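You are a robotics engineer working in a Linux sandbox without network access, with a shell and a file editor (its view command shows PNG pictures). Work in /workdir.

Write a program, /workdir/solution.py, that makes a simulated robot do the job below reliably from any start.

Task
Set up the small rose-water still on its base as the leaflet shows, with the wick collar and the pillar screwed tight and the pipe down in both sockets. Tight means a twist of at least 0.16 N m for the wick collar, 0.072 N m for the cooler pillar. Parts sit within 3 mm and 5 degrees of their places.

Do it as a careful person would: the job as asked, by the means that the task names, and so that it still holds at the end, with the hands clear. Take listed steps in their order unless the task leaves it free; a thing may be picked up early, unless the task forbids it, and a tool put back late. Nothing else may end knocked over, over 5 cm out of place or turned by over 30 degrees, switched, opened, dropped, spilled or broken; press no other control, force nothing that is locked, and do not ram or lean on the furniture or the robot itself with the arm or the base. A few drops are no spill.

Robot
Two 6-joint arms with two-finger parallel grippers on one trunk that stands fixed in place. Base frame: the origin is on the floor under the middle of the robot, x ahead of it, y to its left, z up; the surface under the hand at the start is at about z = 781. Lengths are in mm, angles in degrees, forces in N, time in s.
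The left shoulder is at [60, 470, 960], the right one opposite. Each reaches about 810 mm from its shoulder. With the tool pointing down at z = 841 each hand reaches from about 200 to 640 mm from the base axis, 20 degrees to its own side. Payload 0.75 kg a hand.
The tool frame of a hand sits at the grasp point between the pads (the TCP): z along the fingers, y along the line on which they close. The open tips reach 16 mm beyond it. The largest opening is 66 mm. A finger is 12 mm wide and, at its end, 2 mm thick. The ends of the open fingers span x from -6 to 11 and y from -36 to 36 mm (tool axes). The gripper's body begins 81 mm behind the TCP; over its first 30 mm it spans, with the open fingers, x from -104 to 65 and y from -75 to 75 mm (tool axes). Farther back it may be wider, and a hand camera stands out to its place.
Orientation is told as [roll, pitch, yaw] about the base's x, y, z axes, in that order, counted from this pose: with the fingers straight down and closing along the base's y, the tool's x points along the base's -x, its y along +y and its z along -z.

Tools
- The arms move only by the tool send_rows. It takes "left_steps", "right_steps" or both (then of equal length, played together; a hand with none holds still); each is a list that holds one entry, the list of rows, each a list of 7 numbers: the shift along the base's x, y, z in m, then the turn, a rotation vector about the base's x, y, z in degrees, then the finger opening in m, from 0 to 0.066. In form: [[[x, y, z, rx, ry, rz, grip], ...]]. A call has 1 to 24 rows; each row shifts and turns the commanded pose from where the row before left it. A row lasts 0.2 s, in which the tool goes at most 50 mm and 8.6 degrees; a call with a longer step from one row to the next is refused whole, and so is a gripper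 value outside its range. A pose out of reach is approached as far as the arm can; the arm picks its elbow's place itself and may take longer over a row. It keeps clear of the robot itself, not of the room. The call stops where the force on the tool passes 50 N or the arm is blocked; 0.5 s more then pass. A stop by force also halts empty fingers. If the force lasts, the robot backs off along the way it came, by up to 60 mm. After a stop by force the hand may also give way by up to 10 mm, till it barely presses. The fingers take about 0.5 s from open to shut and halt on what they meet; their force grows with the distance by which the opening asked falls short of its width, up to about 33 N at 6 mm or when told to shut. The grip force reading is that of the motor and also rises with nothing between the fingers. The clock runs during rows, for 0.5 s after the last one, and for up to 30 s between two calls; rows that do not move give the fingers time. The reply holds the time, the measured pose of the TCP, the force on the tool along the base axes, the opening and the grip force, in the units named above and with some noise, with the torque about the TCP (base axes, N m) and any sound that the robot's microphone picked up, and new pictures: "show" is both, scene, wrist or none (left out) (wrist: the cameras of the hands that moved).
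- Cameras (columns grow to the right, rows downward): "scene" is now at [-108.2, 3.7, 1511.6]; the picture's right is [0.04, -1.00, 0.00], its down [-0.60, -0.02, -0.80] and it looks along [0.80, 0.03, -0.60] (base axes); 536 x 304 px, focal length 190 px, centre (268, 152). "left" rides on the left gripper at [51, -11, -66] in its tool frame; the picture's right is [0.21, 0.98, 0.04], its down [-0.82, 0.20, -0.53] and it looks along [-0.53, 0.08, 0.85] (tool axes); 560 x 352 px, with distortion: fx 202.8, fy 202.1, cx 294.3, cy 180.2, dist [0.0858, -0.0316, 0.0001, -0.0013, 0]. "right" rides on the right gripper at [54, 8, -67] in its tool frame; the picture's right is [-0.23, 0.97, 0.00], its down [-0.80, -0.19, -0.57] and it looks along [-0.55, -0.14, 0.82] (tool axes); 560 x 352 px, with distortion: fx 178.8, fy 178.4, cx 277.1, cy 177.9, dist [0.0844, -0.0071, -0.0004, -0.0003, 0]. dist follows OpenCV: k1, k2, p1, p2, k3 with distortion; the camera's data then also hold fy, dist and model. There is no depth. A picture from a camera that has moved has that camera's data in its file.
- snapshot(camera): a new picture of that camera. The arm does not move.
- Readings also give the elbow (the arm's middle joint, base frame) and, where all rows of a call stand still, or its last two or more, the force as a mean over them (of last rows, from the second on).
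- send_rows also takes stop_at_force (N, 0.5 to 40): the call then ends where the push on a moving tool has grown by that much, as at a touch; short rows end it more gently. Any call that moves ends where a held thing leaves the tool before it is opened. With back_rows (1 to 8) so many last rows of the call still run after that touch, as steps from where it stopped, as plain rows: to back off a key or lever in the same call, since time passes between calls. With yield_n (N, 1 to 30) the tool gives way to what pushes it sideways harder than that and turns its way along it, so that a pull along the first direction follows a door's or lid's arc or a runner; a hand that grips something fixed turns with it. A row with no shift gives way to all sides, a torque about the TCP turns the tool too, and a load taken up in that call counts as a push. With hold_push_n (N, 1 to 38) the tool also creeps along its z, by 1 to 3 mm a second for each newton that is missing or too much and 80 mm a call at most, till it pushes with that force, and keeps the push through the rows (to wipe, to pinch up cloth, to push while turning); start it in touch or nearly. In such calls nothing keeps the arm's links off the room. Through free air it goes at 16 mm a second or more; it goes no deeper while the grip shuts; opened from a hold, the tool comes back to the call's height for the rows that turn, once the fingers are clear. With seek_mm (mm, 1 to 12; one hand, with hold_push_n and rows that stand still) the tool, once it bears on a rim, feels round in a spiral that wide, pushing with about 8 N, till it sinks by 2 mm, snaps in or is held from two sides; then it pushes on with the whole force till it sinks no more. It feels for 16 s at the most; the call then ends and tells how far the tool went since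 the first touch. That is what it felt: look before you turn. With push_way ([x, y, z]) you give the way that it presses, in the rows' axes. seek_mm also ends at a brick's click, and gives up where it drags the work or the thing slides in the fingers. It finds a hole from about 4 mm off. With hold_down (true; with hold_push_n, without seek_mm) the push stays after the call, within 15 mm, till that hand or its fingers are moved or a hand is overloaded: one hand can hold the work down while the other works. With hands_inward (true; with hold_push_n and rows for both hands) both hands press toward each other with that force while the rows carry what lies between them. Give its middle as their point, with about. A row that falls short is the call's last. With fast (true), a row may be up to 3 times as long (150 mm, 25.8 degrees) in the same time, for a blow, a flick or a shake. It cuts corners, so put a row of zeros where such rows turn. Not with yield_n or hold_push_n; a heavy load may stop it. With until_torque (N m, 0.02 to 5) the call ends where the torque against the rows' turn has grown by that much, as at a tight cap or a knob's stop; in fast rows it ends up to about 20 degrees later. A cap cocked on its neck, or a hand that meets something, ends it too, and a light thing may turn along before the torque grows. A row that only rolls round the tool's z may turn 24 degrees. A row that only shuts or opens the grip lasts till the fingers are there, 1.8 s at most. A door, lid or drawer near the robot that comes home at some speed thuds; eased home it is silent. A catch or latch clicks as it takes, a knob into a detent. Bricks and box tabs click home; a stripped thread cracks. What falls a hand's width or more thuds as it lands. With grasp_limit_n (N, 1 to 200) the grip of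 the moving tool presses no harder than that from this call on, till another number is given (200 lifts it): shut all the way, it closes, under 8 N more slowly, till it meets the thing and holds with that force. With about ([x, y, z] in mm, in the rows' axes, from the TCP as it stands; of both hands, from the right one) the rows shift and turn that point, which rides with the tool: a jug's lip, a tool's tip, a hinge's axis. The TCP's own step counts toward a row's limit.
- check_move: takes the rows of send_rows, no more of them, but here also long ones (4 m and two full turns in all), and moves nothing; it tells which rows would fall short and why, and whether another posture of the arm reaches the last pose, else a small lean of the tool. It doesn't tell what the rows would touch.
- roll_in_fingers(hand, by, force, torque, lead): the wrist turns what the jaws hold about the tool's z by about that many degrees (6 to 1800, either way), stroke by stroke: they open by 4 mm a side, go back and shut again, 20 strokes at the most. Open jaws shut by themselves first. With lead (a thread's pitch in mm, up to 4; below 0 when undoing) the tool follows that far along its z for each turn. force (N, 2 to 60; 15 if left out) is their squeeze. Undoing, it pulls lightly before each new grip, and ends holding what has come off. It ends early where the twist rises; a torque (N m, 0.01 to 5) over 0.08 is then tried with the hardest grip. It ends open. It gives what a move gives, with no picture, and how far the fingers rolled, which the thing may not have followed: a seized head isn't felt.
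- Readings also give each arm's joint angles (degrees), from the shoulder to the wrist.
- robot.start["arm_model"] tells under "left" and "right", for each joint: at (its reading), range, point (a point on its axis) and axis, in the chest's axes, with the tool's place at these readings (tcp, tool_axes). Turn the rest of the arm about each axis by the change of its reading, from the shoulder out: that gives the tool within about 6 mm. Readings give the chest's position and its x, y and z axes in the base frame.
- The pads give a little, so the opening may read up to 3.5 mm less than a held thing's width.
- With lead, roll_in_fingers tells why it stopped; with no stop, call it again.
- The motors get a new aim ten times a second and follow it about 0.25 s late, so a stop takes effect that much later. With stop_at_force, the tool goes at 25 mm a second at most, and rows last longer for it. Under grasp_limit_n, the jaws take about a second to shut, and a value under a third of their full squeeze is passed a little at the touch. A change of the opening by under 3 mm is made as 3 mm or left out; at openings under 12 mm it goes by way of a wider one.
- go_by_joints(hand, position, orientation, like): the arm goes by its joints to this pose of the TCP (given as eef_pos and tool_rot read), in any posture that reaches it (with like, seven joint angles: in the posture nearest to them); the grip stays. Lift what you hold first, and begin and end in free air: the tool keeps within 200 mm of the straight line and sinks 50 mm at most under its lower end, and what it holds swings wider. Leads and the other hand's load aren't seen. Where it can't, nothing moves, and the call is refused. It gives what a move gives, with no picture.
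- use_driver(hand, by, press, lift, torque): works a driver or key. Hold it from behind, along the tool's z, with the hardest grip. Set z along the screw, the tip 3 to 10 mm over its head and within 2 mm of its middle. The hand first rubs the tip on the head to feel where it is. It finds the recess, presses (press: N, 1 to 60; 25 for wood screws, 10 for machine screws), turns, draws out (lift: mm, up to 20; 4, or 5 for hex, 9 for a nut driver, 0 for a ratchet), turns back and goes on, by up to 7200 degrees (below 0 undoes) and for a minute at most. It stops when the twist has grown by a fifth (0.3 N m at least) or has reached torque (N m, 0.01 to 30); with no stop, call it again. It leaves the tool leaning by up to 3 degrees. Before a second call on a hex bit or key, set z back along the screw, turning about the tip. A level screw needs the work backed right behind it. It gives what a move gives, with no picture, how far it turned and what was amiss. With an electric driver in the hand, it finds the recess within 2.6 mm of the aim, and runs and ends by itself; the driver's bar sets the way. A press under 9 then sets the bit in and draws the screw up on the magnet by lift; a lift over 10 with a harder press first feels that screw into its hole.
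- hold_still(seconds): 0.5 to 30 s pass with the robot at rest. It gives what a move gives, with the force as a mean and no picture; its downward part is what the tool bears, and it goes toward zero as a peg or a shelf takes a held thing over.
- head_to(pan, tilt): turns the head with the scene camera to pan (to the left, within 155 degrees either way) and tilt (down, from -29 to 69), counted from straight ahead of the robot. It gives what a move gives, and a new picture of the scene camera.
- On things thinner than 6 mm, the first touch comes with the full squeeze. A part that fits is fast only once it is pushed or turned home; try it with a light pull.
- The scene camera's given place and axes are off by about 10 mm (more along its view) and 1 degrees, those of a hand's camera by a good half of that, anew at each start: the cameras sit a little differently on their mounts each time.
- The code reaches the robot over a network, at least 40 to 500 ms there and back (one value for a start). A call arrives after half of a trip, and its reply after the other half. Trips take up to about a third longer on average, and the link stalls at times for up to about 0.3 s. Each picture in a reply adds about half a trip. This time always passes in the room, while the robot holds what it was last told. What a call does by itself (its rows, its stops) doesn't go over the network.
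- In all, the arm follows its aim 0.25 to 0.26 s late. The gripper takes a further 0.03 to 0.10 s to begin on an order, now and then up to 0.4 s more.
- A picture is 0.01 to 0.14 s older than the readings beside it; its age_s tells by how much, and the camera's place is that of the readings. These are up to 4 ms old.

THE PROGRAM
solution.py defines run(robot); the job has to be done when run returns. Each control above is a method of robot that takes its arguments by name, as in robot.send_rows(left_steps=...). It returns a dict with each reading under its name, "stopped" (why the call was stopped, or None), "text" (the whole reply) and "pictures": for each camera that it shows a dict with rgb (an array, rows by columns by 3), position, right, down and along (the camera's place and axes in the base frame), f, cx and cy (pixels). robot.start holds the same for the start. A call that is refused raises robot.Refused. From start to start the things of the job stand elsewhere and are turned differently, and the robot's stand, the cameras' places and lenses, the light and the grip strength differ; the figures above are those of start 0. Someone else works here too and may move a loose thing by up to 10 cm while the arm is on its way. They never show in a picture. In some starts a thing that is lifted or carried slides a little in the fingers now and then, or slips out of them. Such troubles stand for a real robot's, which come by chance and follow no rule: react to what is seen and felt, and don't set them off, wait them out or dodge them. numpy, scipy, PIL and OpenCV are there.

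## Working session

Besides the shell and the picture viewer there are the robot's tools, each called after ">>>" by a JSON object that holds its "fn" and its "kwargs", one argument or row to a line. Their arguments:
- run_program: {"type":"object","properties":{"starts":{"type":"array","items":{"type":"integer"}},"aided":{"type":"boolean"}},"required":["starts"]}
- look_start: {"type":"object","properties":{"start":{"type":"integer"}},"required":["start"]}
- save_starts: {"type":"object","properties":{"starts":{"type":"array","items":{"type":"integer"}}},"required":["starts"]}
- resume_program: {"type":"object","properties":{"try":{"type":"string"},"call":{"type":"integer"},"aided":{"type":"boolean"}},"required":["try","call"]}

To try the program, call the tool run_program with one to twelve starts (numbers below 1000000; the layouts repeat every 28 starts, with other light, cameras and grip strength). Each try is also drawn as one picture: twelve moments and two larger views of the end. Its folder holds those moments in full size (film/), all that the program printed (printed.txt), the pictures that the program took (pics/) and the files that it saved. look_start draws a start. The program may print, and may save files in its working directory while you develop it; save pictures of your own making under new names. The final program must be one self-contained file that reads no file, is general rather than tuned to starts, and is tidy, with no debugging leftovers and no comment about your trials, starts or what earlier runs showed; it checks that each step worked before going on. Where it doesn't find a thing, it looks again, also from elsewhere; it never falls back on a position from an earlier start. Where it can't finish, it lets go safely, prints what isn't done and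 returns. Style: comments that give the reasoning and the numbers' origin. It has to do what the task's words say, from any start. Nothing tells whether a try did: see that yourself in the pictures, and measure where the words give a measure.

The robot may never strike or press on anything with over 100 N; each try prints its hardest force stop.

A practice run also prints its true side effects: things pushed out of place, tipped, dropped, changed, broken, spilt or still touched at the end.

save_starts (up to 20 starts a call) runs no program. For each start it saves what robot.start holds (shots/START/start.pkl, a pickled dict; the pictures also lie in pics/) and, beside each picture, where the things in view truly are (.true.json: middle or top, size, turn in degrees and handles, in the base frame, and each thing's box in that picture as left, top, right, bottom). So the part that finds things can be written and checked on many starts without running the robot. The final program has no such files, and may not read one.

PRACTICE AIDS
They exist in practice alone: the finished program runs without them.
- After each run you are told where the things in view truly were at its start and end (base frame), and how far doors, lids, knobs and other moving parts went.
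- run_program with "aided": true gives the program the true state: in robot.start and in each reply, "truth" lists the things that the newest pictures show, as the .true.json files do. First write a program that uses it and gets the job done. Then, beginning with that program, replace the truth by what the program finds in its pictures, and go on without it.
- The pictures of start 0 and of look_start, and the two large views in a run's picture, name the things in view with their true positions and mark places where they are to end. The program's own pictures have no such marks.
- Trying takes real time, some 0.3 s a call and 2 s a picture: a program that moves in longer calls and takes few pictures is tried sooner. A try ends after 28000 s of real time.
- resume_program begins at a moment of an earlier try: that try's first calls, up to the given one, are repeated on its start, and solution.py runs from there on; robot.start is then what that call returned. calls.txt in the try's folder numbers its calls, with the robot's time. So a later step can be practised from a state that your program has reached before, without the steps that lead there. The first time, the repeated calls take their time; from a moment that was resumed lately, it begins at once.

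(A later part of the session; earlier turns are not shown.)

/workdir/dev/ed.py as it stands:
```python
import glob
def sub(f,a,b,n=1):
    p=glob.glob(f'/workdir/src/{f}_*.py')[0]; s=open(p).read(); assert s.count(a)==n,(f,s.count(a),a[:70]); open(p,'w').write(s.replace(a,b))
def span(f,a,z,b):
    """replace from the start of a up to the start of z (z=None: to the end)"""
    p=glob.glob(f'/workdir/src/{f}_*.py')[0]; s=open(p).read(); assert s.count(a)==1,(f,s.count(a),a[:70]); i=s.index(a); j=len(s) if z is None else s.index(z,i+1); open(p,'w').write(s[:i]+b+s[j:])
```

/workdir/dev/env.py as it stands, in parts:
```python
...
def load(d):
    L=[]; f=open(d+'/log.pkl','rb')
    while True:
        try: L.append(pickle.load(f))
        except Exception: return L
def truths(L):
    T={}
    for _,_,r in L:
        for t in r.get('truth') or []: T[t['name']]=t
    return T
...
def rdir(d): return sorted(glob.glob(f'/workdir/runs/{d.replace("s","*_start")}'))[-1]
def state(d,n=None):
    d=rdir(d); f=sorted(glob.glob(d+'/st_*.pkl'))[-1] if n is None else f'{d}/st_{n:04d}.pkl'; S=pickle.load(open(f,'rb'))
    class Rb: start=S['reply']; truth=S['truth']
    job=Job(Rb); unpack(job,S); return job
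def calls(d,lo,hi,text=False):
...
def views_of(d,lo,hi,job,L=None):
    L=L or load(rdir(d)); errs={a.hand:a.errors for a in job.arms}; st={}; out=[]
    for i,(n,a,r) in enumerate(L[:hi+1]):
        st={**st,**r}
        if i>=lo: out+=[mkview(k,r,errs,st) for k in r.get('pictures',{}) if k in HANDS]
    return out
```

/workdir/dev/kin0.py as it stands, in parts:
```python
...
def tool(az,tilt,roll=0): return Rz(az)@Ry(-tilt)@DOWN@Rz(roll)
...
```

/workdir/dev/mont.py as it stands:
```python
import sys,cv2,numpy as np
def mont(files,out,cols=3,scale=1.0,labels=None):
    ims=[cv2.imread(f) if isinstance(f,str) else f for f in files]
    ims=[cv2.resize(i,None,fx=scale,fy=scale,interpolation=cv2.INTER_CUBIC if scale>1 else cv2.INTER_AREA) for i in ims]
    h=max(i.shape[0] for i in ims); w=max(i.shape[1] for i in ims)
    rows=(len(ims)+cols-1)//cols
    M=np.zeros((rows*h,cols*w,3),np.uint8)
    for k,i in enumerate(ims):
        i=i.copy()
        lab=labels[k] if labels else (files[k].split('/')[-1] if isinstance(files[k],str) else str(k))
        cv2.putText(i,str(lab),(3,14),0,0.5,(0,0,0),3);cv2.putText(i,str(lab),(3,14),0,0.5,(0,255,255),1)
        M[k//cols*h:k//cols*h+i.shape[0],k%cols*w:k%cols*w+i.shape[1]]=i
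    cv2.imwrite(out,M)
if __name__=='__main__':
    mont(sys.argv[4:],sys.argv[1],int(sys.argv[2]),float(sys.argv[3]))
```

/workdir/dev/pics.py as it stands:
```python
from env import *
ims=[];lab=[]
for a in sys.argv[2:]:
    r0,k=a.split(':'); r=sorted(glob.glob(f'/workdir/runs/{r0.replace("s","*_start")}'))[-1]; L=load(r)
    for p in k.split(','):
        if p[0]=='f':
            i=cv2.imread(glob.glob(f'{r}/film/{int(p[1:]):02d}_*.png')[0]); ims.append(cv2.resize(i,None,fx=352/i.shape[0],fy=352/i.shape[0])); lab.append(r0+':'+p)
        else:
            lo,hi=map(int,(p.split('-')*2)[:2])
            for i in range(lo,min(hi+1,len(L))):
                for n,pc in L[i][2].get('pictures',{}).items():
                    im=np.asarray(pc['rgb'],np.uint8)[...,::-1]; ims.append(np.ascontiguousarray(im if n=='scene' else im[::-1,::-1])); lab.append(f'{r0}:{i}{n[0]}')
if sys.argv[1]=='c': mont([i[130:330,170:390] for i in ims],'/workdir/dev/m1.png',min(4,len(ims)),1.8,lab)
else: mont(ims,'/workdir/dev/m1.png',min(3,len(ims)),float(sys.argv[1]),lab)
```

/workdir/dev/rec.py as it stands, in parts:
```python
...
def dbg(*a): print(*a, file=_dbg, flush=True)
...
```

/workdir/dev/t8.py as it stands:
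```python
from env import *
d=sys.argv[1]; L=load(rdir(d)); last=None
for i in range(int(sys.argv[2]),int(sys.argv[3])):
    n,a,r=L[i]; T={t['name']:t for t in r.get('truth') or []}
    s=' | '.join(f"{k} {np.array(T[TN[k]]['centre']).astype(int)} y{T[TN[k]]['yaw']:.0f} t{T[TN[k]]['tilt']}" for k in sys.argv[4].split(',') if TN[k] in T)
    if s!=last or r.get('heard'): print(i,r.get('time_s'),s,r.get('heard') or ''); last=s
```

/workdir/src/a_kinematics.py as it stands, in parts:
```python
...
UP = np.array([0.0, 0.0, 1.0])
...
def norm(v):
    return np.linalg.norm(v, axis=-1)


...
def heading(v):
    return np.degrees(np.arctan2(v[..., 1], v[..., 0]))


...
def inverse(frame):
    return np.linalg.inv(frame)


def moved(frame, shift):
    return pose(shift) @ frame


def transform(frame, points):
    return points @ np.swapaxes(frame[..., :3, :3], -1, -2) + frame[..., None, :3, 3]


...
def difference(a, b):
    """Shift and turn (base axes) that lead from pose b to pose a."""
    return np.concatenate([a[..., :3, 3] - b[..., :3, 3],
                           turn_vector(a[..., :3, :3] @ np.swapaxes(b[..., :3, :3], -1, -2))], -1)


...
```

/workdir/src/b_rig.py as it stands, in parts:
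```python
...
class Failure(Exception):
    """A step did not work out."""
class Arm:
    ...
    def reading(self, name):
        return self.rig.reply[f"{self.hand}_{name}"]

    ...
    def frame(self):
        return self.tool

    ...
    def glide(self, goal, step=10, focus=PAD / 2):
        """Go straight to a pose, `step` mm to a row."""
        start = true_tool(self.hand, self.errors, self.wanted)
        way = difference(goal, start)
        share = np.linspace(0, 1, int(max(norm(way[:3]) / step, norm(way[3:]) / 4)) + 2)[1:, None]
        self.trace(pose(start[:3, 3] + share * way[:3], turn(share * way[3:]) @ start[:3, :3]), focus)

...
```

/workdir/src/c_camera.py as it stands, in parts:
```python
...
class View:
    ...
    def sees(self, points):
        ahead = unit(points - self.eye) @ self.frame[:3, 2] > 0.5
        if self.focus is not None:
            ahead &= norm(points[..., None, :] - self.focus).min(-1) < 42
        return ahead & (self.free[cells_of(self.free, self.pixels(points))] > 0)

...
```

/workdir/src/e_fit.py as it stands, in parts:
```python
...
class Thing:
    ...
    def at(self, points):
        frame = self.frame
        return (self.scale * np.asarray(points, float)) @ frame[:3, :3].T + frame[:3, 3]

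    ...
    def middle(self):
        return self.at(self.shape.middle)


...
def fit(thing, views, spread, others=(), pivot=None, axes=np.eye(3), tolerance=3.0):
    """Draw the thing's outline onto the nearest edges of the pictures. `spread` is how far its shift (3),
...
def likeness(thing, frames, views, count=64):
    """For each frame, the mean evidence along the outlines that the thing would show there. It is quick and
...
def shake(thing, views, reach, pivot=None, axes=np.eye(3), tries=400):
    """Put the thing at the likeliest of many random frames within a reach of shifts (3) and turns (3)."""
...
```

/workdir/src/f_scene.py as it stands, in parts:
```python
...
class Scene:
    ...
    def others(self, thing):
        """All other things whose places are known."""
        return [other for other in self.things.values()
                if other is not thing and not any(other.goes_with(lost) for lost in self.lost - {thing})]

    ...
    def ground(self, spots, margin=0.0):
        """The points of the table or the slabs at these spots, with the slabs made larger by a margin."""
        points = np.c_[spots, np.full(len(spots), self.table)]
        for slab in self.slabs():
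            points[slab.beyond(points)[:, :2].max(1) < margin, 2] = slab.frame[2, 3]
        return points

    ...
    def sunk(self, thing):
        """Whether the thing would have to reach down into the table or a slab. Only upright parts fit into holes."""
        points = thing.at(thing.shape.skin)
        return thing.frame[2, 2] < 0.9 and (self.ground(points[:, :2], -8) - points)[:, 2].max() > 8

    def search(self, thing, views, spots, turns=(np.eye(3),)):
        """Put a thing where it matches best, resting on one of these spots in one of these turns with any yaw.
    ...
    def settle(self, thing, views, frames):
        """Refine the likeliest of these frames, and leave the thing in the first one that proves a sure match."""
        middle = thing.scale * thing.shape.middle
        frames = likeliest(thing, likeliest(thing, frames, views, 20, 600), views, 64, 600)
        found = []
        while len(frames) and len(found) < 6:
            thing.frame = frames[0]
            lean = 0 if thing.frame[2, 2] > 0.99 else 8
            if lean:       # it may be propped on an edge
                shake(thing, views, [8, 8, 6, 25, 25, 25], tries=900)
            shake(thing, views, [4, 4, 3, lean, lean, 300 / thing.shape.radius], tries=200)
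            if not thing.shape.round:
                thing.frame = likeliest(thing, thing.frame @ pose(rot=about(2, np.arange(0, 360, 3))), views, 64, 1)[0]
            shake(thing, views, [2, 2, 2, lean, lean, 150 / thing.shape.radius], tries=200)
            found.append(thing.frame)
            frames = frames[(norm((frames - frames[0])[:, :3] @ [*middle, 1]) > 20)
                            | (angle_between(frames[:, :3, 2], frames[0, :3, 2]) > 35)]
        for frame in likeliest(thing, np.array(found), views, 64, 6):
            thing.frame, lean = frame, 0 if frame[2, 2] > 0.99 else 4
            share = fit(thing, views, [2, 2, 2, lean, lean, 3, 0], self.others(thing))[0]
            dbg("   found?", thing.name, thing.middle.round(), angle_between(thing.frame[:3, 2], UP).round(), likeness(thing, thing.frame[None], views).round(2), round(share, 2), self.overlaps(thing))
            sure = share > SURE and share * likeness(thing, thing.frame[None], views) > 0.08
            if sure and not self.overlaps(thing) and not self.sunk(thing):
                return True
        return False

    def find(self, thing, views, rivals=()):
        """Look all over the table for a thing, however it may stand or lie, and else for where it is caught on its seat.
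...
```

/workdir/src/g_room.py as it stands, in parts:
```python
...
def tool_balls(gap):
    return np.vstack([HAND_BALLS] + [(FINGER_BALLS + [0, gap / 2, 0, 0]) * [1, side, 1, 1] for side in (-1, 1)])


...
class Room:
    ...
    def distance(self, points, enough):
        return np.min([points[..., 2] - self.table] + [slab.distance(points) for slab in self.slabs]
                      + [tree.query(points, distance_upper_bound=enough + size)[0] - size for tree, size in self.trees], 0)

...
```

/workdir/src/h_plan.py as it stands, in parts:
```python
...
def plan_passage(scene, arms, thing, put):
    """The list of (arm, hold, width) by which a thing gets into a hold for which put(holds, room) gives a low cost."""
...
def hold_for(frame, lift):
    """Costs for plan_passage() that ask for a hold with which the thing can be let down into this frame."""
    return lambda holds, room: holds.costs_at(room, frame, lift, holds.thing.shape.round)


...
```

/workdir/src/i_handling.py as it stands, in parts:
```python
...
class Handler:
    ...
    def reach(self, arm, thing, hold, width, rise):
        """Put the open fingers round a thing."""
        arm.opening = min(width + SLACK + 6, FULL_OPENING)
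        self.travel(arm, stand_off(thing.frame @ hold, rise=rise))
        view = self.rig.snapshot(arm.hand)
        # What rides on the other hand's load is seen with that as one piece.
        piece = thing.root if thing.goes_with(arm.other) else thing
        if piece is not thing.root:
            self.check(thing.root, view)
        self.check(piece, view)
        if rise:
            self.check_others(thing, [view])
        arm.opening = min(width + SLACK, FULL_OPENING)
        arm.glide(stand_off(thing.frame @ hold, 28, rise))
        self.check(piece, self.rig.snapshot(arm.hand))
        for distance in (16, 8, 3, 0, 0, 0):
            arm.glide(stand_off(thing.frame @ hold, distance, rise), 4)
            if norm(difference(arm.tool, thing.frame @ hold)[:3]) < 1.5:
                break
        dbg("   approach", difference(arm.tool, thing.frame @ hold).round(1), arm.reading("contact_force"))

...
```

```bash
cd /workdir; cat > dev/res.py <<'E'
import glob,re,sys,numpy as np
for d in sorted(glob.glob(f'/workdir/runs/{sys.argv[1]}_*')):
    try: lines=open(d+'/dbg.txt').read().split('\n')
    except: continue
    o=[]; C={'pillar':[],'collar':[]}; cur=None
    for i,l in enumerate(lines):
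        if l.startswith('== '): cur=C[l.split()[2]] if l.startswith('== tighten') else None
        elif l.startswith('   stroke ') and cur is not None and 'TRUE' in lines[i+1] and 'yaw' in lines[i+1]:
            cur.append((float(l.split()[1]),float(l.split()[3]),float(re.search(r'yaw (-?\d+)',lines[i+1]).group(1))))
        m=re.search(r'FINAL (\w+) \[(.*?)\] yaw (\S+) tilt (\S+)',l)
        if m:
            v=np.array(m.group(2).split(),float)
            if np.hypot(*v[:2])>2.5 or abs(v[2])>2.5 or float(m.group(4))>2 or m.group(1) in('drum','pipe') and abs(float(m.group(3)))>3: o.append(f'{m.group(1)}{v} y{m.group(3)} t{m.group(4)}')
        if l.startswith('FINAL collar') and abs(float(l.split()[3]))>1.5: o.append(l[6:])
    s=''
    for n,c in C.items():
        if len(c)>4:
            c=np.array(c); dy=-((np.diff(c[:,2])+180)%360-180); k=0
            while k<len(dy) and abs(dy[-1-k])<5: k+=1
            s+=f' {n} {c[-1,0]:.0f} stalled×{k} T{np.median(c[-3:,1]):.2f}'
    print(d.split('/')[-1],s,*o,'| fails',sum(l.startswith('FAIL') for l in lines))
E
python3 dev/res.py 043; python3 dev/summ.py 043 52 31 32 | grep -E "^043|FAIL" | cut -c1-400; cd dev; python3 t8.py 043s52 900 1183 pipe | cut -c1-100
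```

```text
043_start28  pillar 1338 stalled×2 T0.24 collar 1164 stalled×2 T0.55 | fails 0
043_start31  pillar 1260 stalled×4 T0.29 collar 1532 stalled×27 T0.62 | fails 6
043_start32  pillar 1540 stalled×2 T0.14 collar 1140 stalled×3 T0.58 | fails 2
043_start35  pillar 1520 stalled×5 T0.12 collar 1260 stalled×2 T0.40 | fails 0
043_start37  pillar 1640 stalled×5 T0.13 collar 1160 stalled×5 T0.22 | fails 0
043_start41  pillar 1418 stalled×2 T0.23 collar 1020 stalled×3 T0.54 | fails 1
043_start44  pillar 1660 stalled×2 T0.32 collar 1070 stalled×0 T0.48 pot[ 0.2  2.7 -0.2] y151 t0 basket[0.2 2.7 0.9] y168 t0 pipe[ 0.4 -1.8 -0.2] y-2 t3 | fails 0
043_start52  pillar 1486 stalled×2 T0.43 collar 1260 stalled×2 T0.54 pipe[-218.7 -246.7 -219.6] y-175 t109 | fails 7
043_start55  pillar 1782 stalled×2 T0.35 collar 1012 stalled×3 T0.33 | fails 1
043_start31 end@1391 2209.2 
  [seat collar@47] approach [ 2.9 -1.8 1.6 -0.7 -0.3 0. ] [1.8, -1.8, 3.3]; gone? drum 0.1 552; FAIL collar the drum seems to have moved 155; 2 descents; 
  [tighten collar@181] approach [-0.2 0.6 -3. -0.1 0. 0.1] [-0.4, -1.0, 2.4]; FAIL collar a pose was out of reach 279; strokes 980:0.15 1000:0.31 1020:0.75 sq30 n40; 
  [tighten collar@309] FAIL collar a pose was out of reach 382; strokes 1154:0.67 1173:0.61 1192:0.79 sq26 n9; 
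  [seat burner@588] approach [ 36.5 -28.2 13.7 3.1 -1. -6.6] [2.7, -34.3, 22.9]; FAIL burner the fingers have missed the burner 604; 
  [seat burner@633] FAIL burner a move would leave the right arm's reach 643; 
  [seat burner@672] FAIL burner a move would leave the right arm's reach 685; 
043_start32 end@1064 1890.9 
  [seat pillar@428] FAIL pillar stopped in row 4 (left hand): the arm was blocked (hand on something outside); the commanded pose is now the measured ; 
  [seat pillar@490] FAIL pillar stopped in row 4 (left hand): the arm was blocked (hand on something outside); the commanded pose is now the measured ; 
043_start52 end@1182 2161.7 
  [seat basket@379] check basket 0.05 744 [ 0.2 0.1 0.2 -0. 0. -0. ]; FAIL basket the basket is not where it was 383; 
  [seat pipe@876] inhand pipe 0.11 347 [-0.5 0.1 -0.1 -0. -0.5 -0. ]; inhand pipe 0.11 347 [-0.5 0.1 -0.1 -0. -0.5 -0. ]; FAIL pipe the pipe has slipped out of the fingers 889; 
  [seat pipe@937] verify pipe 0.15 668 [0.7 0.4 2.1]; verify pipe 0.09 1295 [0.6 0.5 2.3]; verify pipe 0.15 1763 [ 2.2 -3.6 9.4]; FAIL pipe the pipe is nowhere to be seen 946; 
  [seat pipe@994] verify pipe 0.22 448 [ 4.1 -9.6 7.9]; verify pipe 0.18 937 [ 1.7 -5.8 7.6]; verify pipe 0.09 1499 [ 0.7 -1. 0.6]; FAIL pipe the pipe is nowhere to be seen 1003; 
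  [seat pipe@1050] check pipe 0.63 564 [ -2.1 2.8 16.5 -7.3 -10.3 1.3]; FAIL pipe stopped in row 2 (left hand): the force on the tool passed its limit at 53 N (the readings are from after the stop); the; 
  [seat pipe@1109] FAIL pipe stopped in row 2 (left hand): the force on the tool passed its limit at 50 N (the readings are from after the stop); the; 
  [seat pipe@1168] FAIL pipe stopped in row 2 (left hand): the force on the tool passed its limit at 50 N (the readings are from after the stop); the; 
900 1546.4 pipe [334 253 793] y77 t107 
1061 1935.3 pipe [334 253 794] y77 t107 
1120 2044.9 pipe [336 253 794] y76 t108 
1180 2156.2 pipe [339 256 795] y77 t109 
```

```bash
cd /workdir; awk '/^== seat pipe/{p=1} p' runs/043_start52/dbg.txt | grep -v "review\|above\|pivot\|near\|bearer\|check base\|verify\|TRUE\|FINAL" | awk '!/found\?/ || $(NF-1)>0.33' | sed 's/  */ /g; s/ base .*//' | cut -c1-110; cd dev; python3 -c "
from env import *
calls('043s52',884,889); calls('043s52',1054,1061)" | cut -c1-200; python3 pics.py 0.9 043s52:1053-1060
```

```text
== seat pipe call 876 t 1496.6
pipe 17.0 [('left', 18, 42)]
 check pipe 0.7 547 [1. 0.8 1. 0. 0. 0.1]
 check pipe 0.66 544 [ 0. 0.1 -0.4 -0. -0. -0. ]
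 approach [ 0.4 -0.7 0.4 0.4 -0.5 -0.1] [14.3, -3.1, -3.6]
 grip 17.4 17.7 33.2
 inhand pipe 0.11 347 [-0.5 0.1 -0.1 -0. -0.5 -0. ]
 inhand pipe 0.11 347 [-0.5 0.1 -0.1 -0. -0.5 -0. ]
 meet 6.2 [ 405. 109. 1037.] 10.0
pipe 34.8 [('left', 19, 42), ('right', 18, 51)]
 meet 7.2 [443. 82. 976.] 13.0
FAIL pipe the pipe has slipped out of the fingers 889
== recover pipe call 889 t 1524.2
 found? pipe [364. 743. 810.] 0.0 [0.1] 0.35 False
 found? pipe [824. 590. 790.] 107.0 [0.16] 0.4 False
 found? pipe [ 701. -237. 775.] 81.0 [0.15] 0.4 False
 found? pipe [ 645. -191. 780.] 92.0 [0.13] 0.35 False
== seat pipe call 937 t 1605.7
FAIL pipe the pipe is nowhere to be seen 946
== recover pipe call 946 t 1662.1
 found? pipe [ 821. -745. 809.] 0.0 [0.11] 0.37 False
 found? pipe [337. 257. 785.] 92.0 [0.2] 0.45 False
 found? pipe [829. 597. 784.] 95.0 [0.17] 0.36 False
 found? pipe [ 663. -429. 781.] 83.0 [0.14] 0.44 False
 found? pipe [ 681. -342. 776.] 85.0 [0.13] 0.39 False
== seat pipe call 994 t 1750.0
FAIL pipe the pipe is nowhere to be seen 1003
== recover pipe call 1003 t 1805.8
 found? pipe [ 332. -696. 814.] 0.0 [0.07] 0.37 False
 found? pipe [825. 589. 788.] 99.0 [0.17] 0.39 False
 found? pipe [337. 258. 785.] 96.0 [0.19] 0.44 False
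== seat pipe call 1050 t 1888.5
 meet 9.1 [380. 127. 881.] 61.0
pipe 40.9 [('left', 18, 97), ('right', 18, 51)]
 check pipe 0.63 564 [ -2.1 2.8 16.5 -7.3 -10.3 1.3]
 check pipe 0.64 519 [ 0.6 -0.3 -0.3 -0.2 0.1 -0. ]
FAIL pipe stopped in row 2 (left hand): the force on the tool passed its limit at 53 N (the readings are from 
== recover pipe call 1059 t 1931.4
== seat pipe call 1109 t 2017.7
 meet 10.9 [ 424. 81. 1079.] 32.0
pipe 40.4 [('left', 18, 109), ('right', 18, 45)]
 check pipe 0.62 636 [ 1.1 0.5 -2.1 -1.2 1.5 0.2]
 check pipe 0.58 616 [ 0. -0.4 -1.8 -0.1 0.9 -0.5]
FAIL pipe stopped in row 2 (left hand): the force on the tool passed its limit at 50 N (the readings are from 
== recover pipe call 1118 t 2040.6
== seat pipe call 1168 t 2128.4
 meet 10.2 [ 464. 84. 1060.] 60.0
pipe 43.6 [('left', 18, 105), ('right', 18, 50)]
 check pipe 0.6 578 [ 0. 0.3 1.1 0.8 -1.8 -0.2]
 check pipe 0.65 556 [ 0.9 -1.1 -0.9 -0.4 0.6 0.1]
FAIL pipe stopped in row 2 (left hand): the force on the tool passed its limit at 50 N (the readings are from 
== end call 1182 t 2161.7
884 l 2 [-2. -1. -4.] [-0. -0. -0.] 32 gap 31.9 1514.6 [418. 332. 862.] [ 18.  43.  73.   7. 107. -64.] F [15. -4. -3.] 
885 l 1 [-2. -0. -1.] [-0. -0.  0.] 32 gap 31.9 1515.6 [417. 331. 861.] [ 18.  42.  74.   7. 106. -64.] F [14. -3. -4.] 
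886 l 2 [0. 0. 0.] [0. 0. 0.] 0 gap 17.4 1516.9 [416. 331. 860.] [ 18.  42.  74.   7. 105. -64.] F [13. -6. -0.] 
887 l 8 [-1. -0. 41.] [ 0. -1. -0.] 0 gap 19.1 1519.2 [417. 330. 898.] [ 18.  39.  72.   7. 110. -63.] F [-1. -0. -6.] 
888 snapshot 
889 l 24 [  36. -121.   39.] [ 29. -66.  87.] 0 gap 0.0 1524.2 [418. 329. 901.] [ 18.  39.  72.   7. 110. -62.] F [-4.  1. -1.] stopped in row 1 (left hand): the held thing left the tool; the commande
1054 snapshot 
1055 l 4 [  2.  -8. -10.] [-0. -0. -0.] 32 gap 31.6 1926.9 [312. 290. 804.] [   8.   20.  139.   74.   49. -161.] F [-5.  2.  4.] 
1056 l 2 [ 1. -5. -6.] [-0. -0. -0.] 32 gap 31.6 1928.1 [313. 285. 798.] [   9.   21.  139.   76.   48. -162.] F [-6.  2.  4.] 
1057 l 2 [-0. -2. -4.] [-0.  0.  0.] 32 gap 32.4 1929.2 [314. 284. 797.] [   9.   22.  139.   77.   48. -163.] F [-7. 12. 17.] 
1058 l 2 [-1. -3. -5.] [ 0.  0. -0.] 32 gap 33.8 1930.3 [314. 284. 798.] [   9.   22.  139.   78.   48. -164.] F [-9. 28. 37.] 
1059 l 2 [-1. -3. -6.] [ 0.  1. -0.] 32 gap 32.2 1931.4 [314. 284. 798.] [   9.   22.  139.   77.   48. -164.] F [-3.  3.  4.] stopped in row 2 (left hand): the force on the tool passed its limit at 5
1060 l 2 [0. 0. 0.] [0. 0. 0.] 32 gap 32.1 1932.5 [314. 284. 798.] [   9.   22.  139.   77.   48. -164.] F [-4.  2.  3.] 
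1061 l 10 [ 6. 29. 54.] [-0. -2.  0.] 32 gap 31.6 1935.3 [319. 311. 847.] [   3.   11.  139.   66.   53. -153.] F [ 4. -1. -7.] 
```

```bash
cd /workdir; cat src/h_plan.py | sed -n 1,215p
```

```text
# ======================================================================================
# Planning holds
# ======================================================================================

BEARINGS = np.arange(0.0, 360.0, 10.0)
SLACK = 14.0        # how much wider than a part the fingers open round it
HANDOVER = 14.0     # what passing a part to the other hand costs, in the units of strain()
RELAY = 28.0        # and what it costs to stand it on the table for the other hand
MASSES = {"pot": 0.6, "ring": 0.55, "drum": 0.45, "head": 0.4}      # in kg, by how the shoulder sags; the rest is light
BETWEEN = np.array([420.0, 0.0])      # a spot that both hands reach with ease


class Grip:
    """A round section of a part that the pads can take: its width, the height down to which the fingertips
    may go, and how far they pass its axis. The frame's z is the section's axis."""

    def __init__(self, width, low, beyond, frame=np.eye(4), aside=0.0, tilts=(0, 70), cost=0.0):
        self.width, self.low, self.beyond, self.frame, self.aside, self.cost = width, low, beyond, frame, aside, cost
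        self.tilts = np.outer([1, -1], np.arange(tilts[0], tilts[1] + 1, 5.0)).ravel()

    def tools(self, scale):
        """The tool's poses in the part's frame, for each tilt all the bearings."""
        bearing, tilt = (x.ravel() for x in np.meshgrid(BEARINGS, self.tilts))
        lean = np.radians(np.abs(tilt))
        height = scale * self.low + np.maximum(self.beyond * np.cos(lean) + 3.5 * np.sin(lean), 5)    # tips are 7 wide
        return (pose(scale * self.frame[:3, 3], self.frame[:3, :3] @ about(2, bearing))
                @ pose(np.multiply.outer(height, UP) + [0, scale * self.aside, 0], about(1, -tilt) @ TOOL_DOWN)
                @ pose(self.beyond * UP - np.where(tilt[:, None] == 0, PAD * UP, PAD)))


UPSIDE_DOWN = pose(rot=about(0, 180))
GRIPS = {
    "base": [Grip(3.5, BASE_TOP + 2.5, 5, pose([*BURNER_WELL, 0]), side * 52.5, (0, 55)) for side in (-1, 1)],   # its brass rim
    "burner": [Grip(50, 10.5, 9, tilts=(0, 90)), Grip(50, -15, 9, UPSIDE_DOWN, tilts=(55, 90)),
               Grip(28.6, 28, 8, cost=3)],       # its neck, or later the collar on it
    "collar": [Grip(28.6, 2.5, 8), Grip(28.6, -11, 8, UPSIDE_DOWN)],
    "ring": [Grip(4, low, 10, frame, side * 46.8, (0, 60), cost)
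             for side in (-1, 1) for low, frame, cost in ((51, np.eye(4), 0), (57, np.eye(4), 3), (-15, UPSIDE_DOWN, 0))],
    "pot": [Grip(56, 69.5, 10, tilts=(0, 80))],
    "basket": [Grip(11.2, 47, 8), Grip(41.4, -20, 8, UPSIDE_DOWN, tilts=(50, 90), cost=3)],
    "head": [Grip(21.4, 65.5, 10), Grip(45.4, -8.5, 6, UPSIDE_DOWN, cost=5)],
    "pillar": [Grip(16.6, 100, 12, tilts=(0, 90)), Grip(16.6, 60, 12, tilts=(50, 90)),
               Grip(16.6, 70, 4, tilts=(50, 120), cost=8)],
    "bottle": [Grip(40, 24, 11, tilts=(0, 90)), Grip(21, 61, 9, cost=4), Grip(40, -20, 11, UPSIDE_DOWN)],
    "funnel": [Grip(41.4, 28, 9, tilts=(0, 90)), Grip(11.8, -14, 8, UPSIDE_DOWN, tilts=(0, 80)),
               Grip(41.4, -39, 6, UPSIDE_DOWN, tilts=(20, 115), cost=5)]
              + [Grip(1.5, 30, 8, aside=side * 20.2, cost=12) for side in (-1, 1)],       # its wall
    "drum": [Grip(21.4, 73, 9), Grip(56, 40, 12, tilts=(0, 90), cost=2)],
    "pipe": [Grip(17.4, along - 5, beyond, pose([0, 0, PIPE_HEIGHT], about(1, 90)), tilts=(40, 140), cost=cost)
             for along, beyond, cost in ((3, 10, 0), (-17, 10, 5), (17, 10, 4), (-10, 5, 12), (10, 5, 12))],
}


def strain(q):
    """How awkward a posture is: a stretched elbow, a straight or twisted wrist and joints near their ends count."""
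    over = np.maximum(np.stack([52 - q[..., 2], 35 - q[..., 4], q[..., 4] - 105, q[..., 1] - 55,
                                (np.abs(q[..., 3]) - 25) / 4, (np.abs(q[..., 5]) - 60) / 8], -1), 0)
    return np.where(within_limits(q), (over ** 2).sum(-1) / 60, np.inf)


def burden(q, load):
    """What the moment on the shoulder costs. With the masses of the arm itself, it lifts 1.34 kg m but not 1.41."""
    elbow, wrist, tool = forward("right", q * [0, 1, 1, 1, 1, 1])
    levers = (np.stack([elbow, wrist, tool[..., :3, 3]], -2) - shoulder("right"))[..., 0] / 1000
    return (np.maximum(levers @ [0.87, 0.83, 0.44 + MASSES.get(load and load.name, 0.1)] - 1.25, 0) / 0.03) ** 2


def stand_off(tool, distance=55.0, rise=0.5):
    """The tool drawn back and up, along the faces of its pads."""
    return tool @ pose(distance * unit(rise * tool[..., 2, :3] * [1, 0, 1] - UP))


def swung(hold, angles, pitch=0.0):
    """The tool's poses in a part's frame as it screws about the part's axis."""
    return pose(np.multiply.outer(angles, UP) * pitch / 360, about(2, angles)) @ hold


def tool_costs(room, tools, widths, lift=0.0, rise=0.5):
    """The cost of each pose of a tool that has to open there, draw back, and go straight up by `lift`."""
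    q = room.arm.joints_for(np.stack([tools, moved(tools, lift * UP), stand_off(tools, 25, rise), stand_off(tools, rise=rise)]))
    costs = strain(q[:2]).mean(0) + burden(q[0], room.load)
    # The camera sees what is under a thing only from the lower side of a leaning hand.
    costs += np.where(within_limits(q).all(0), 8 * np.maximum(tools[:, 2, 0], 0), np.inf)
    for width in np.unique(widths):
        some = np.nonzero(np.isfinite(costs) & (widths == width))[0]
        if len(some):
            balls = tool_balls(min(width + SLACK, FULL_OPENING))
            body, tips = (room.clearance(q[:, some], part, 15).min(0)
                          for part in (balls[balls[:, 2] < -10], balls[balls[:, 2] >= -10]))
            # Where the hand comes within its own error of something, it may brush that: a last resort.
            brush = np.maximum(np.maximum(3 - body, 1.5 - 3 * tips), 0)
            costs[some] += (15 - body) ** 2 / 12 + np.maximum(5 - tips, 0) + np.where(brush < 4, 20 * brush, np.inf)
    return costs


class Holds:
    """All ways to hold one thing, as flat arrays: the tool's pose in its frame, the width, a cost.
    If a hand has the thing already, that hold comes first."""

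    def __init__(self, thing, holder=None):
        self.thing = thing
        kinds = [(grip.tools(thing.scale), grip.width * thing.scale, grip.cost) for grip in GRIPS[thing.name]]
        if holder:
            kinds.insert(0, (swung(holder.hold, BEARINGS), holder.gap, 0.0))
        skin, costs = cKDTree(thing.scale * thing.shape.skin), []
        for tools, width, cost in kinds:
            # The thing may touch the hand nowhere but at the pads.
            balls = tool_balls(width + 6)
            touch = skin.query(transform(tools, balls[:, :3]), distance_upper_bound=50)[0] < balls[:, 3]
            costs.append(np.where(touch.any(1), np.inf, cost + 2 * (1 - tools[:, 2, 2] ** 2)))
        if holder:
            costs[0][:] = 0
        self.tools, self.cost = np.vstack([kind[0] for kind in kinds]), np.concatenate(costs)
        self.widths = np.concatenate([np.full(len(tools), width) for tools, width, _ in kinds])

    def costs_at(self, room, frame, lift, any_bearing=False):
        costs = tool_costs(room, frame @ self.tools, self.widths, lift)
        return np.repeat(costs.reshape(-1, len(BEARINGS)).min(1), len(BEARINGS)) if any_bearing else costs

    def hand_balls(self, index):
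        """The hand at these holds, with its fingers both shut and open."""
        widths, kind = np.unique(self.widths[index], return_inverse=True)
        balls = np.array([np.vstack([tool_balls(width), tool_balls(width + SLACK)[len(HAND_BALLS):]]) for width in widths])
        return transform(self.tools[index], balls[kind, :, :3]), balls[0, :, 3]

    def chain(self, take, put):
        """The cheapest sequence of (arm, hold) from taking the thing to putting it, with up to two handovers.
        `take` and `put` give each arm's cost for each hold."""
        best, lowest = [], np.inf
        for count in (1, 2, 3):
            for arm in take:
                arms = [arm, arm.other, arm][:count]
                costs = np.tile(self.cost, (count, 1))
                costs[0] += take[arm]
                costs[-1] += put[arms[-1]] + (count - 1) * HANDOVER
                if costs.min(1).sum() >= lowest or any(arm.load not in (None, self.thing) for arm in arms):
                    continue
                odds = np.exp((costs.min(1, keepdims=True) - costs) / 8)
                tries = np.array([RANDOM.choice(len(row), 150000, p=row / row.sum()) for row in odds])
                apart = angle_between(self.tools[tries[1:], :3, 2], self.tools[tries[:-1], :3, 2])
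                totals = np.take_along_axis(costs, tries, 1).sum(0) + np.maximum(120 - apart, 0).sum(0) / 4
                for some in np.split(np.argsort(totals + RANDOM.uniform(0, 4, len(totals)))[:20000], 100):
                    if totals[some].mean() + 5 > lowest:
                        break
                    for first, second in zip(tries[:, some], tries[1:, some]):
                        gap = ball_gap(self.hand_balls(first), self.hand_balls(second))
                        totals[some] += np.where(gap > 4, np.maximum(12 - gap, 0), np.inf)
                    if totals[some].min() < lowest:
                        best, lowest = list(zip(arms, tries[:, some[totals[some].argmin()]])), totals[some].min()
        return best, lowest


def meeting_place(scene, thing, hands, lean):
    """A frame in the air for a thing, leaning by `lean` at the most, that suits all (arm, hold, width) of `hands`.
    It is low and well over the table, in case of a slip."""
    count = 20000
    spots = RANDOM.uniform([scene.front, -160, scene.table + 60], [scene.front + 220, 160, scene.table + 350], (count, 3))
    tilts = np.degrees(np.arccos(RANDOM.uniform(np.cos(np.radians(lean)), 1, count)))
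    rots = about(2, RANDOM.uniform(0, 360, count)) @ about(1, tilts) @ about(2, RANDOM.uniform(0, 360, count))
    frames = pose(spots, rots) @ pose(-thing.scale * thing.shape.middle)
    costs = (spots[:, 2] - scene.table) / 50 + tilts / 60 + np.maximum(scene.front + 70 - spots[:, 0], 0) / 20
    some = np.argsort(costs + sum(strain(arm.joints_for(frames @ tool)) for arm, tool, _ in hands))[:800]
    frames, costs = frames[some], costs[some]
    for arm, tool, width in hands:
        room = Room(scene, arm, thing, PARKED)
        costs += tool_costs(room, frames @ tool, width, rise=0)
        alive = np.isfinite(costs)
        if not alive.any():
            raise Failure(f"the hands can meet nowhere with the {thing.name}")
        balls = np.vstack([tool_balls(width), load_balls(thing, thing.frame @ tool)])
        costs[alive] += 40 - room.clearance(arm.joints_for(frames[alive] @ tool), balls, 40)
    dbg("  meet", costs.min().round(1), spots[some][costs.argmin()].round(), tilts[some][costs.argmin()].round())
    return frames[costs.argmin()], costs.min()


def allowed_lean(thing):
    """Vessels with something in them stay about upright."""
    return 35 if thing.name in ("burner", "pot", "basket") and thing.frame[2, 2] > 0.75 else 180


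def plan_passage(scene, arms, thing, put):
    """The list of (arm, hold, width) by which a thing gets into a hold for which put(holds, room) gives a low cost."""
    holder = next((arm for arm in arms if arm.load is thing), None)
    holds = Holds(thing, holder)
    rooms = {arm: Room(scene, arm, thing, PARKED) for arm in arms}
    if holder:
        take = {arm: np.full(len(holds.cost), np.inf) for arm in arms}
        take[holder][0] = 0
    else:
        take = {arm: holds.costs_at(rooms[arm], thing.frame, 40) for arm in arms}
    put = {arm: put(holds, rooms[arm]) for arm in arms}
    best, lowest = None, np.inf
    for attempt in range(10):
        links, cost = holds.chain(take, put)
        hands = [(arm, holds.tools[index], holds.widths[index]) for arm, index in links]
        with suppress(Failure):
            cost += sum(meeting_place(scene, thing, pair, allowed_lean(thing))[1] for pair in zip(hands, hands[1:]))
            if cost < lowest:
                best, lowest = hands, cost
        if len(links) < 2 or lowest < 45 + 20 * attempt:
            break
        # The next attempt is steered toward other tilts.
        for _, index in links:
            holds.cost += 3 * (norm(holds.tools[:, 2, :3] - holds.tools[index, 2, :3]) < 0.25)
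    if best is None:
        raise Failure(f"no hand can bring the {thing.name} to its place")
    dbg(thing.name, round(lowest, 1), [(a.hand, round(w), round(angle_between(t[:3, 2], -UP))) for a, t, w in best])
    return best


def best_stroke(costs):
    """For each row of holds the run of bearings that gives the longest clockwise stroke for its strain.
    Returns, by the hold that a stroke starts at, its price and its length."""
    rows, spans = costs.reshape(-1, len(BEARINGS)), np.arange(2, 25)
    worst = np.maximum.accumulate([np.roll(rows, k, 1).ravel() for k in range(spans[-1] + 1)])
```

View /workdir/dev/m1.png

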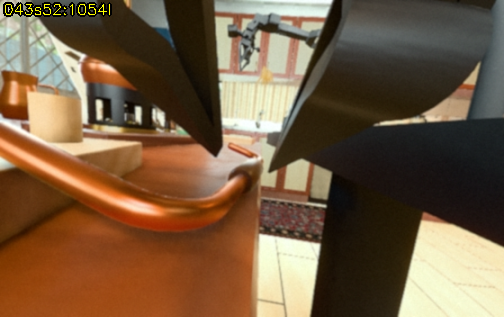

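```bash
cd /workdir/dev; cat ../src/g_room.py | sed -n 1,75p; cat > t1_.py <<'E'
from env import *
job=state('043s52',1059); sc=job.scene; a=job.rig.arms['left']; p=sc.things['pipe']
print('table',sc.table,'tool',a.tool.round(2)); print('pipe',p.frame.round(2), 'sleeve',p.at(74*UP))
b=tool_balls(32); w=transform(a.tool,b[:,:3]); k=np.argsort(w[:,2]-b[:,3])[:4]; print(np.c_[b[k],w[k]])
print([ (s.frame[:3,3],s.half,heading(s.frame[:3,0])) for s in sc.boards]); print([s.distance(w[k]) for s in sc.boards])
L=load(rdir('043s52')); T=truths(L[:1060]); print(T['still cooler board'],T['swan neck pipe'],T['still base'])
print(np.array(L[1058][2]['left_ft_torque'])-L[1056][2]['left_ft_torque'],np.array(L[1058][2]['left_contact_force'])-L[1056][2]['left_contact_force'])
V=views_of('043s52',886,889,job,L)+views_of('043s52',1054,1054,job,L)
print(transform(inverse(a.tool),p.at(74*UP)[None]))
E
python3 t1_.py
```

```text
# ======================================================================================
# Room for the arms
# ======================================================================================

def ball_row(first, last, count):
    return np.linspace(first, last, count)


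# The hand as balls (x, y, z, radius) in its tool frame: the fingers' rail, the small camera, the large
# one with its mount, and the wrist motor; then one finger by its edges, with y counted from its pad.
HAND_BALLS = np.vstack([ball_row((x, -62, -90, 20), (x, 62, -90, 20), 6) for x in (-20, 10)]
                       + [ball_row((52, 0, -80, 21), (35, 0, -105, 25), 2),
                          ball_row((-90, 0, -119, 37), (-50, 0, -125, 30), 2),
                          ball_row((0, 0, -125, 42), (0, 0, -200, 45), 3)])
FINGER_BALLS = np.vstack([ball_row((2.5 + 2.5 * side, 1, 15, 1), (2 + 24 * side, y, -56, 5), 11)
                          for side in (-1, 1) for y in (10, 27)])
JOINT_LIMITS = np.array([[-70, -60, 21, -162, 15, -162], [110, 66.5, 165, 162, 120, 162]])    # plans leave room to correct


def within_limits(q):
    return ((q > JOINT_LIMITS[0]) & (q < JOINT_LIMITS[1])).all(-1)


def tool_balls(gap):
    return np.vstack([HAND_BALLS] + [(FINGER_BALLS + [0, gap / 2, 0, 0]) * [1, side, 1, 1] for side in (-1, 1)])


def arm_balls(arm, q, balls):
    """Centres and radii of the forearm's balls and of these balls that ride on the tool."""
    elbow, wrist, _ = forward(arm.hand, q + arm.errors[:6])
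    forearm = np.stack(np.linspace(elbow, wrist, 7), -2)
    return (np.concatenate([forearm, transform(true_tool(arm.hand, arm.errors, q), balls[:, :3])], -2),
            np.r_[np.full(7, 42.0), balls[:, 3]])


def ball_gap(first, second):
    """The least distance between two sets of balls; either may come in batches."""
    a, b = first[0].astype(np.float32), second[0].astype(np.float32)
    gaps = -2 * a @ np.swapaxes(b, -1, -2)
    gaps += (a * a).sum(-1)[..., None] + 1
    gaps += (b * b).sum(-1)[..., None, :]
    return (np.sqrt(gaps, out=gaps) - (first[1][:, None] + second[1]).astype(np.float32)).min((-1, -2))


def load_balls(thing, tool):
    points = transform(inverse(tool), thing.at(thing.shape.skin))
    points = points[np.unique(np.rint(points / 14), axis=0, return_index=True)[1]]
    return np.c_[points, np.full(len(points), 3.0)]


def hand_and_load(arm):
    return np.vstack([tool_balls(arm.gap)] + ([load_balls(arm.load, arm.tool)] if arm.load else []))


def inward(arm, tool):
    return unit((shoulder(arm.hand) - tool[:3, 3]) * [1, 1, 0])


PARKED = np.array([0.0, -22, 100, 0, 85, 0])
CLUTTER_SIZE = 22.0       # how far a foreign thing is taken to reach beyond the landmarks on it


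class Room:
    """What an arm has to keep clear of: the table with its boards, the things, the clutter, the other arm."""

    def __init__(self, scene, arm, taken=None, other_at=None):
        self.arm, self.load, self.table, self.slabs = arm, taken or arm.load, scene.table, scene.slabs()
        self.carried = [thing for thing in scene.others(None) if thing.goes_with(arm)]
        skins = [thing.at(thing.shape.skin) for thing in scene.others(None)
                 if thing not in self.carried and not thing.goes_with(taken)]
        centres, radii = arm_balls(arm.other, arm.other.q if other_at is None else other_at, tool_balls(arm.other.gap))
        self.other = centres[radii > 10], radii[radii > 10]
        self.trees = [(cKDTree(np.vstack(skins), balanced_tree=False, compact_nodes=False), 0.0),
                      (cKDTree(scene.clutter), CLUTTER_SIZE), (cKDTree(centres[radii <= 10]), 3.0)]

table 771.6970010582407 tool [[  0.26   0.96  -0.06 309.83]
 [  0.66  -0.22  -0.72 287.64]
 [ -0.71   0.14  -0.69 794.19]
 [  0.     0.     0.     1.  ]]
pipe [[ -0.22  -0.3   -0.93 375.89]
 [ -0.98   0.07   0.21 249.48]
 [  0.     0.95  -0.31 805.79]
 [  0.     0.     0.     1.  ]] sleeve [305.78 265.08 782.68]
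[[  5.   -17.    15.     1.   293.78 283.95 777.82]
 [  5.   -17.    15.     1.   293.78 283.95 777.82]
 [  7.1  -19.6    7.9    1.4  292.27 291.02 780.87]
 [  7.1  -17.9    7.9    1.4  293.91 290.64 781.12]]
[(array([ 417.46, -345.8 ,  794.13]), array([114.34, 148.98]), np.float64(84.0)), (array([518.18, 381.92, 794.13]), array([146.46, 119.45]), np.float64(13.5))]
[array([500.63, 500.63, 507.66, 507.32]), array([94.61, 94.61, 94.42, 92.92])]
{'name': 'still cooler board', 'centre': [518.0, 375.0, 799.0], 'size': [236.0, 295.0, 49.0], 'yaw': 102.0, 'tilt': 0, 'foot_top_z': [775.0, 824.0]} {'name': 'swan neck pipe', 'centre': [334.0, 253.0, 793.0], 'size': [181.0, 19.0, 84.0], 'yaw': 77.0, 'tilt': 107, 'foot_top_z': [772.0, 814.0]} {'name': 'still base', 'centre': [509.0, -19.0, 791.0], 'size': [324.0, 167.0, 33.0], 'yaw': -108.0, 'tilt': 0, 'foot_top_z': [774.0, 808.0]}
[ 0.61  0.75 -0.56] [-2.8 26.3 32.8]
[[-7.72 -0.5  24.45]]
```

```bash
cd /workdir/dev; sed -n 75,125p ../src/g_room.py; cat > t1_.py <<'E'
from env import *
L=load(rdir('043s52'))
for n0,n in ((1109,1118),(1168,None)):
    job=state('043s52',n0); sc=job.scene; a=job.rig.arms['left']; p=sc.things['pipe']
    print('sleeve before',p.at(74*UP),'table',sc.table)
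    seat=sc.seat('pipe'); h=plan_passage(sc,job.arms,p,hold_for(seat,sc.scale*17+45)); hold=h[0][1]
    b=tool_balls(32); print('planned tip',(transform(p.frame@hold,b[:,:3])[:,2]-b[:,3]).min(), 'sleeve in tool',transform(inverse(hold),p.scale*74*UP[None]),(p.frame@hold).round(2))
    if n:
        job=state('043s52',n); p=job.scene.things['pipe']; a=job.rig.arms['left']
        print('after: sleeve',p.at(74*UP),'tip goal',(transform(p.frame@hold,b[:,:3])[:,2]-b[:,3]).min(),'tip now',(transform(a.tool,b[:,:3])[:,2]-b[:,3]).min(),transform(inverse(a.tool),p.at(74*UP)[None]))
calls('043s52',1112,1118)
E
python3 t1_.py | cut -c1-180
```

```text
    def distance(self, points, enough):
        return np.min([points[..., 2] - self.table] + [slab.distance(points) for slab in self.slabs]
                      + [tree.query(points, distance_upper_bound=enough + size)[0] - size for tree, size in self.trees], 0)

    def clearance(self, q, balls, enough=25.0):
        centres, radii = arm_balls(self.arm, q, balls)
        gaps = [(self.distance(centres[..., group, :], radii[group].max() + enough) - radii[group]).min(-1)
                for group in (radii <= 10, radii > 10)]
        return np.minimum(np.min(gaps + [ball_gap((centres, radii), self.other)], 0), enough)

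    def route(self, goal):
        """Stations of a free way to a posture: straight if possible, else drawn back or lifted at either end.
        With them comes the share of the wanted margin that the way keeps."""
        arm = self.arm
        balls = np.vstack([tool_balls(max(arm.gap, arm.opening))] + [load_balls(thing, arm.tool) for thing in self.carried])
        ends = np.array([arm.wanted, goal])
        tools = true_tool(arm.hand, arm.errors, ends)
        # The margin is small at the ends, so that a hand can leave a tight spot. It grows to 25 mm on the way,
        # where the arm is fast and strays most.
        least = np.clip(self.clearance(ends, balls) - 1, [-np.inf, 0], 4)

        def retreats(q, tool):
            ways = np.array([UP, inward(arm, tool), -tool[:3, 2]])
            shifts = [(50, 0, 0), (10, 0, 70), (40, 60, 0), (110, 20, 0), (40, 0, 130), (80, 140, 0), (170, 70, 0),
                      (250, 100, 0)] @ ways
            return [q, *filter(within_limits, arm.joints_for(moved(tool, shifts))), np.r_[q[0], PARKED[1:]]]

        def spare(a, b):
            way = np.linspace(a, b, int(np.abs((b - a) * [1, 1, 1, .4, .4, .3]).max() / 0.4) + 2)
            away = [norm(difference(true_tool(arm.hand, arm.errors, way), tool) * [1, 1, 1, 2, 2, 2]) for tool in tools]
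            margin = np.minimum((least[:, None] + 0.2 * np.array(away)).min(0), 25)
            some = (margin < 18) | (np.arange(len(way)) % 4 == 0)
            gaps = self.clearance(way[some], balls) - margin[some]
            return 1 + (gaps / (1.5 + 0.8 * np.maximum(margin[some], 0))).min(initial=0)

        outs, ins = ([(q, spare(end, q)) for q in retreats(end, tool)] for end, tool in zip(ends, tools))
        ways = sorted(((np.array([arm.wanted, a, b, goal]), min(x, y)) for a, x in outs for b, y in ins),
                      key=lambda way: np.abs(np.diff(way[0], axis=0)).max(1).sum())
        best, most = None, 0.0
        for way, room in ways:
            if room > most + 0.04 and (room := min(room, spare(way[1], way[2]))) > most + 0.04:
                best, most = way[1:], room
        if most < 0.8: dbg("   route", round(most, 2), least.round(1))  # dbg
        if best is None:
            raise Failure(f"the {arm.hand} arm has no free way")
        return best, most
sleeve before [305.05 265.72 783.1 ] table 771.6970010582407
  meet 10.9 [ 424.   81. 1079.] 32.0
pipe 40.4 [('left', 18, 109), ('right', 18, 45)]
planned tip 772.6614063812701 sleeve in tool [[-14.34   0.    10.51]] [[  0.22   0.97  -0.08 308.99]
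 [  0.95  -0.23  -0.23 281.71]
 [ -0.24  -0.02  -0.97 789.81]
 [  0.     0.     0.     1.  ]]
after: sleeve [305.29 265.69 781.7 ] tip goal 770.1208407653025 tip now 775.0927693482998 [[-14.23   0.29  15.75]]
sleeve before [306.36 264.69 782.83] table 771.6970010582407
  meet 10.2 [ 464.   84. 1060.] 60.0
pipe 43.6 [('left', 18, 105), ('right', 18, 50)]
planned tip 772.224100031413 sleeve in tool [[-10.85   0.    17.2 ]] [[  0.15   0.97  -0.19 311.19]
 [  0.74  -0.23  -0.63 283.6 ]
 [ -0.66  -0.05  -0.75 788.57]
 [  0.     0.     0.     1.  ]]
1112 l 3 [  2.  -3. -27.] [-1.  1.  0.] 32 gap 31.6 2033.7 [312. 282. 818.] [ 26.  11. 130.  26.  40. -93.] F [ 2. -2.  4.] 
1113 snapshot 
1114 l 4 [  1.  -4. -11.] [-0.  1. -1.] 32 gap 31.6 2035.6 [309. 280. 805.] [ 26.  14. 130.  28.  39. -96.] F [-5.  4.  4.] 
1115 l 3 [-0. -1. -8.] [ 0. -0.  0.] 32 gap 31.6 2036.9 [309. 279. 797.] [ 27.  15. 130.  28.  38. -97.] F [-6.  4.  4.] 
1116 l 2 [ 0. -1. -5.] [-0. -0.  0.] 32 gap 30.6 2038.0 [310. 279. 795.] [ 27.  16. 130.  29.  38. -97.] F [-11.  10.  15.] 
1117 l 2 [ 1. -2. -4.] [ 0. -0. -0.] 32 gap 29.5 2039.1 [310. 279. 794.] [ 27.  16. 130.  29.  38. -97.] F [-16.  16.  29.] 
1118 l 2 [-1. -1. -5.] [ 0.  0. -0.] 32 gap 30.8 2040.6 [310. 279. 795.] [ 26.  16. 130.  29.  38. -97.] F [-3.  2. 10.] stopped in row 2 (left hand): the force on the tool passed 
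```

```bash
cd /workdir/dev; cat > e_.py <<'E'
from ed import *
sub('f','''        return thing.frame[2, 2] < 0.9 and (self.ground(points[:, :2], -8) - points)[:, 2].max() > 8''',
'''        return thing.frame[2, 2] < 0.9 and np.mean((self.ground(points[:, :2], -8) - points)[:, 2] > 5) > 0.08''')
sub('f','''                shake(thing, views, [8, 8, 6, 25, 25, 25], tries=900)
''','''                for angle in (25, 12, 8):
                    shake(thing, views, [angle / 3, angle / 3, angle / 2, angle, angle, angle], tries=700)
''')
sub('i','''            if norm(difference(arm.tool, thing.frame @ hold)[:3]) < 1.5:
                break
''','''            miss = norm(difference(arm.tool, thing.frame @ hold)[:3])
            if arm.reading("contact_force")[2] > 12 and arm.tool[2, 3] > (thing.frame @ hold)[2, 3] + 1:
                # A fingertip has come down on something. That will do if the thing is between the pads.
                dbg("FAIL touch", miss)
                arm.glide(moved(arm.tool, UP), focus=None)
                if miss > 8:
                    raise Failure(f"something is in the way at the {thing.name}")
                break
            if miss < 1.5:
                break
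''')
E
python3 e_.py
cat > t1_.py <<'E'
from env import *
L=load(rdir('043s52'))
for lo,hi in ((889,937),(946,994),(1003,1050))[int(sys.argv[1])::2]:
    job=state('043s52',hi); sc=job.scene; p=sc.things['pipe']; V=views_of('043s52',lo+1,hi,job,L)
    ref=state('043s52',1109).scene.things['pipe'].frame
    p.frame=ref; print(lo,'true pose',fit(p,V,[2,2,2,2,2,2,0],sc.others(p)),likeness(p,p.frame[None],V),sum(v.sees(p.middle[None])[0] for v in V),len(V))
    t=time.time(); sc.find(p,V); print(p in sc.lost,p.middle,time.time()-t)
E
(python3 t1_.py 0 > /tmp/o1.txt & python3 t1_.py 1 > /tmp/o2.txt; wait); cat /tmp/o1.txt /tmp/o2.txt | awk '!/found\?/ || $(NF-1)>0.3'
grep -h "approach" ../runs/04[1-3]*/dbg.txt | sed 's/.*, //; s/\]//' | sort -n | tail -12 | tr '\n' ' '
```

```text
889 true pose (np.float64(0.5080441491363242), np.float64(2598.04897493731)) [0.2] 8 22
   found? pipe [ 660. -473.  815.] 0.0 [0.1] 0.31 False
   found? pipe [ 674. -409.  813.] 0.0 [0.09] 0.32 False
   found? pipe [362. 738. 814.] 0.0 [0.1] 0.35 False
   found? pipe [826. 597. 786.] 107.0 [0.19] 0.37 False
   found? pipe [ 649. -196.  793.] 118.0 [0.16] 0.38 False
   found? pipe [641. 368. 798.] 88.0 [0.15] 0.32 False
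   found? pipe [ 532. -395.  801.] 88.0 [0.14] 0.33 False
   found? pipe [ 703. -233.  775.] 83.0 [0.15] 0.4 False
   found? pipe [ 639. -216.  777.] 86.0 [0.12] 0.33 False
True [ 532.84  -18.04 1038.36] 45.719693422317505
1003 true pose (np.float64(0.5147039613324124), np.float64(3263.0595691415633)) [0.22] 10 22
   found? pipe [ 332. -697.  814.] 0.0 [0.08] 0.38 False
   found? pipe [337. 257. 786.] 98.0 [0.21] 0.48 False
False [336.69 257.33 786.07] 45.1751024723053
946 true pose (np.float64(0.460839991750657), np.float64(3051.8757915805218)) [0.19] 8 22
   found? pipe [ 822. -742.  810.] 0.0 [0.11] 0.39 False
   found? pipe [336. 258. 792.] 106.0 [0.22] 0.51 False
False [335.63 257.8  792.16] 42.586445331573486
7.0 7.4 7.7 7.9 8.0 8.5 8.5 9.5 9.8 10.2 11.0 22.9 
```

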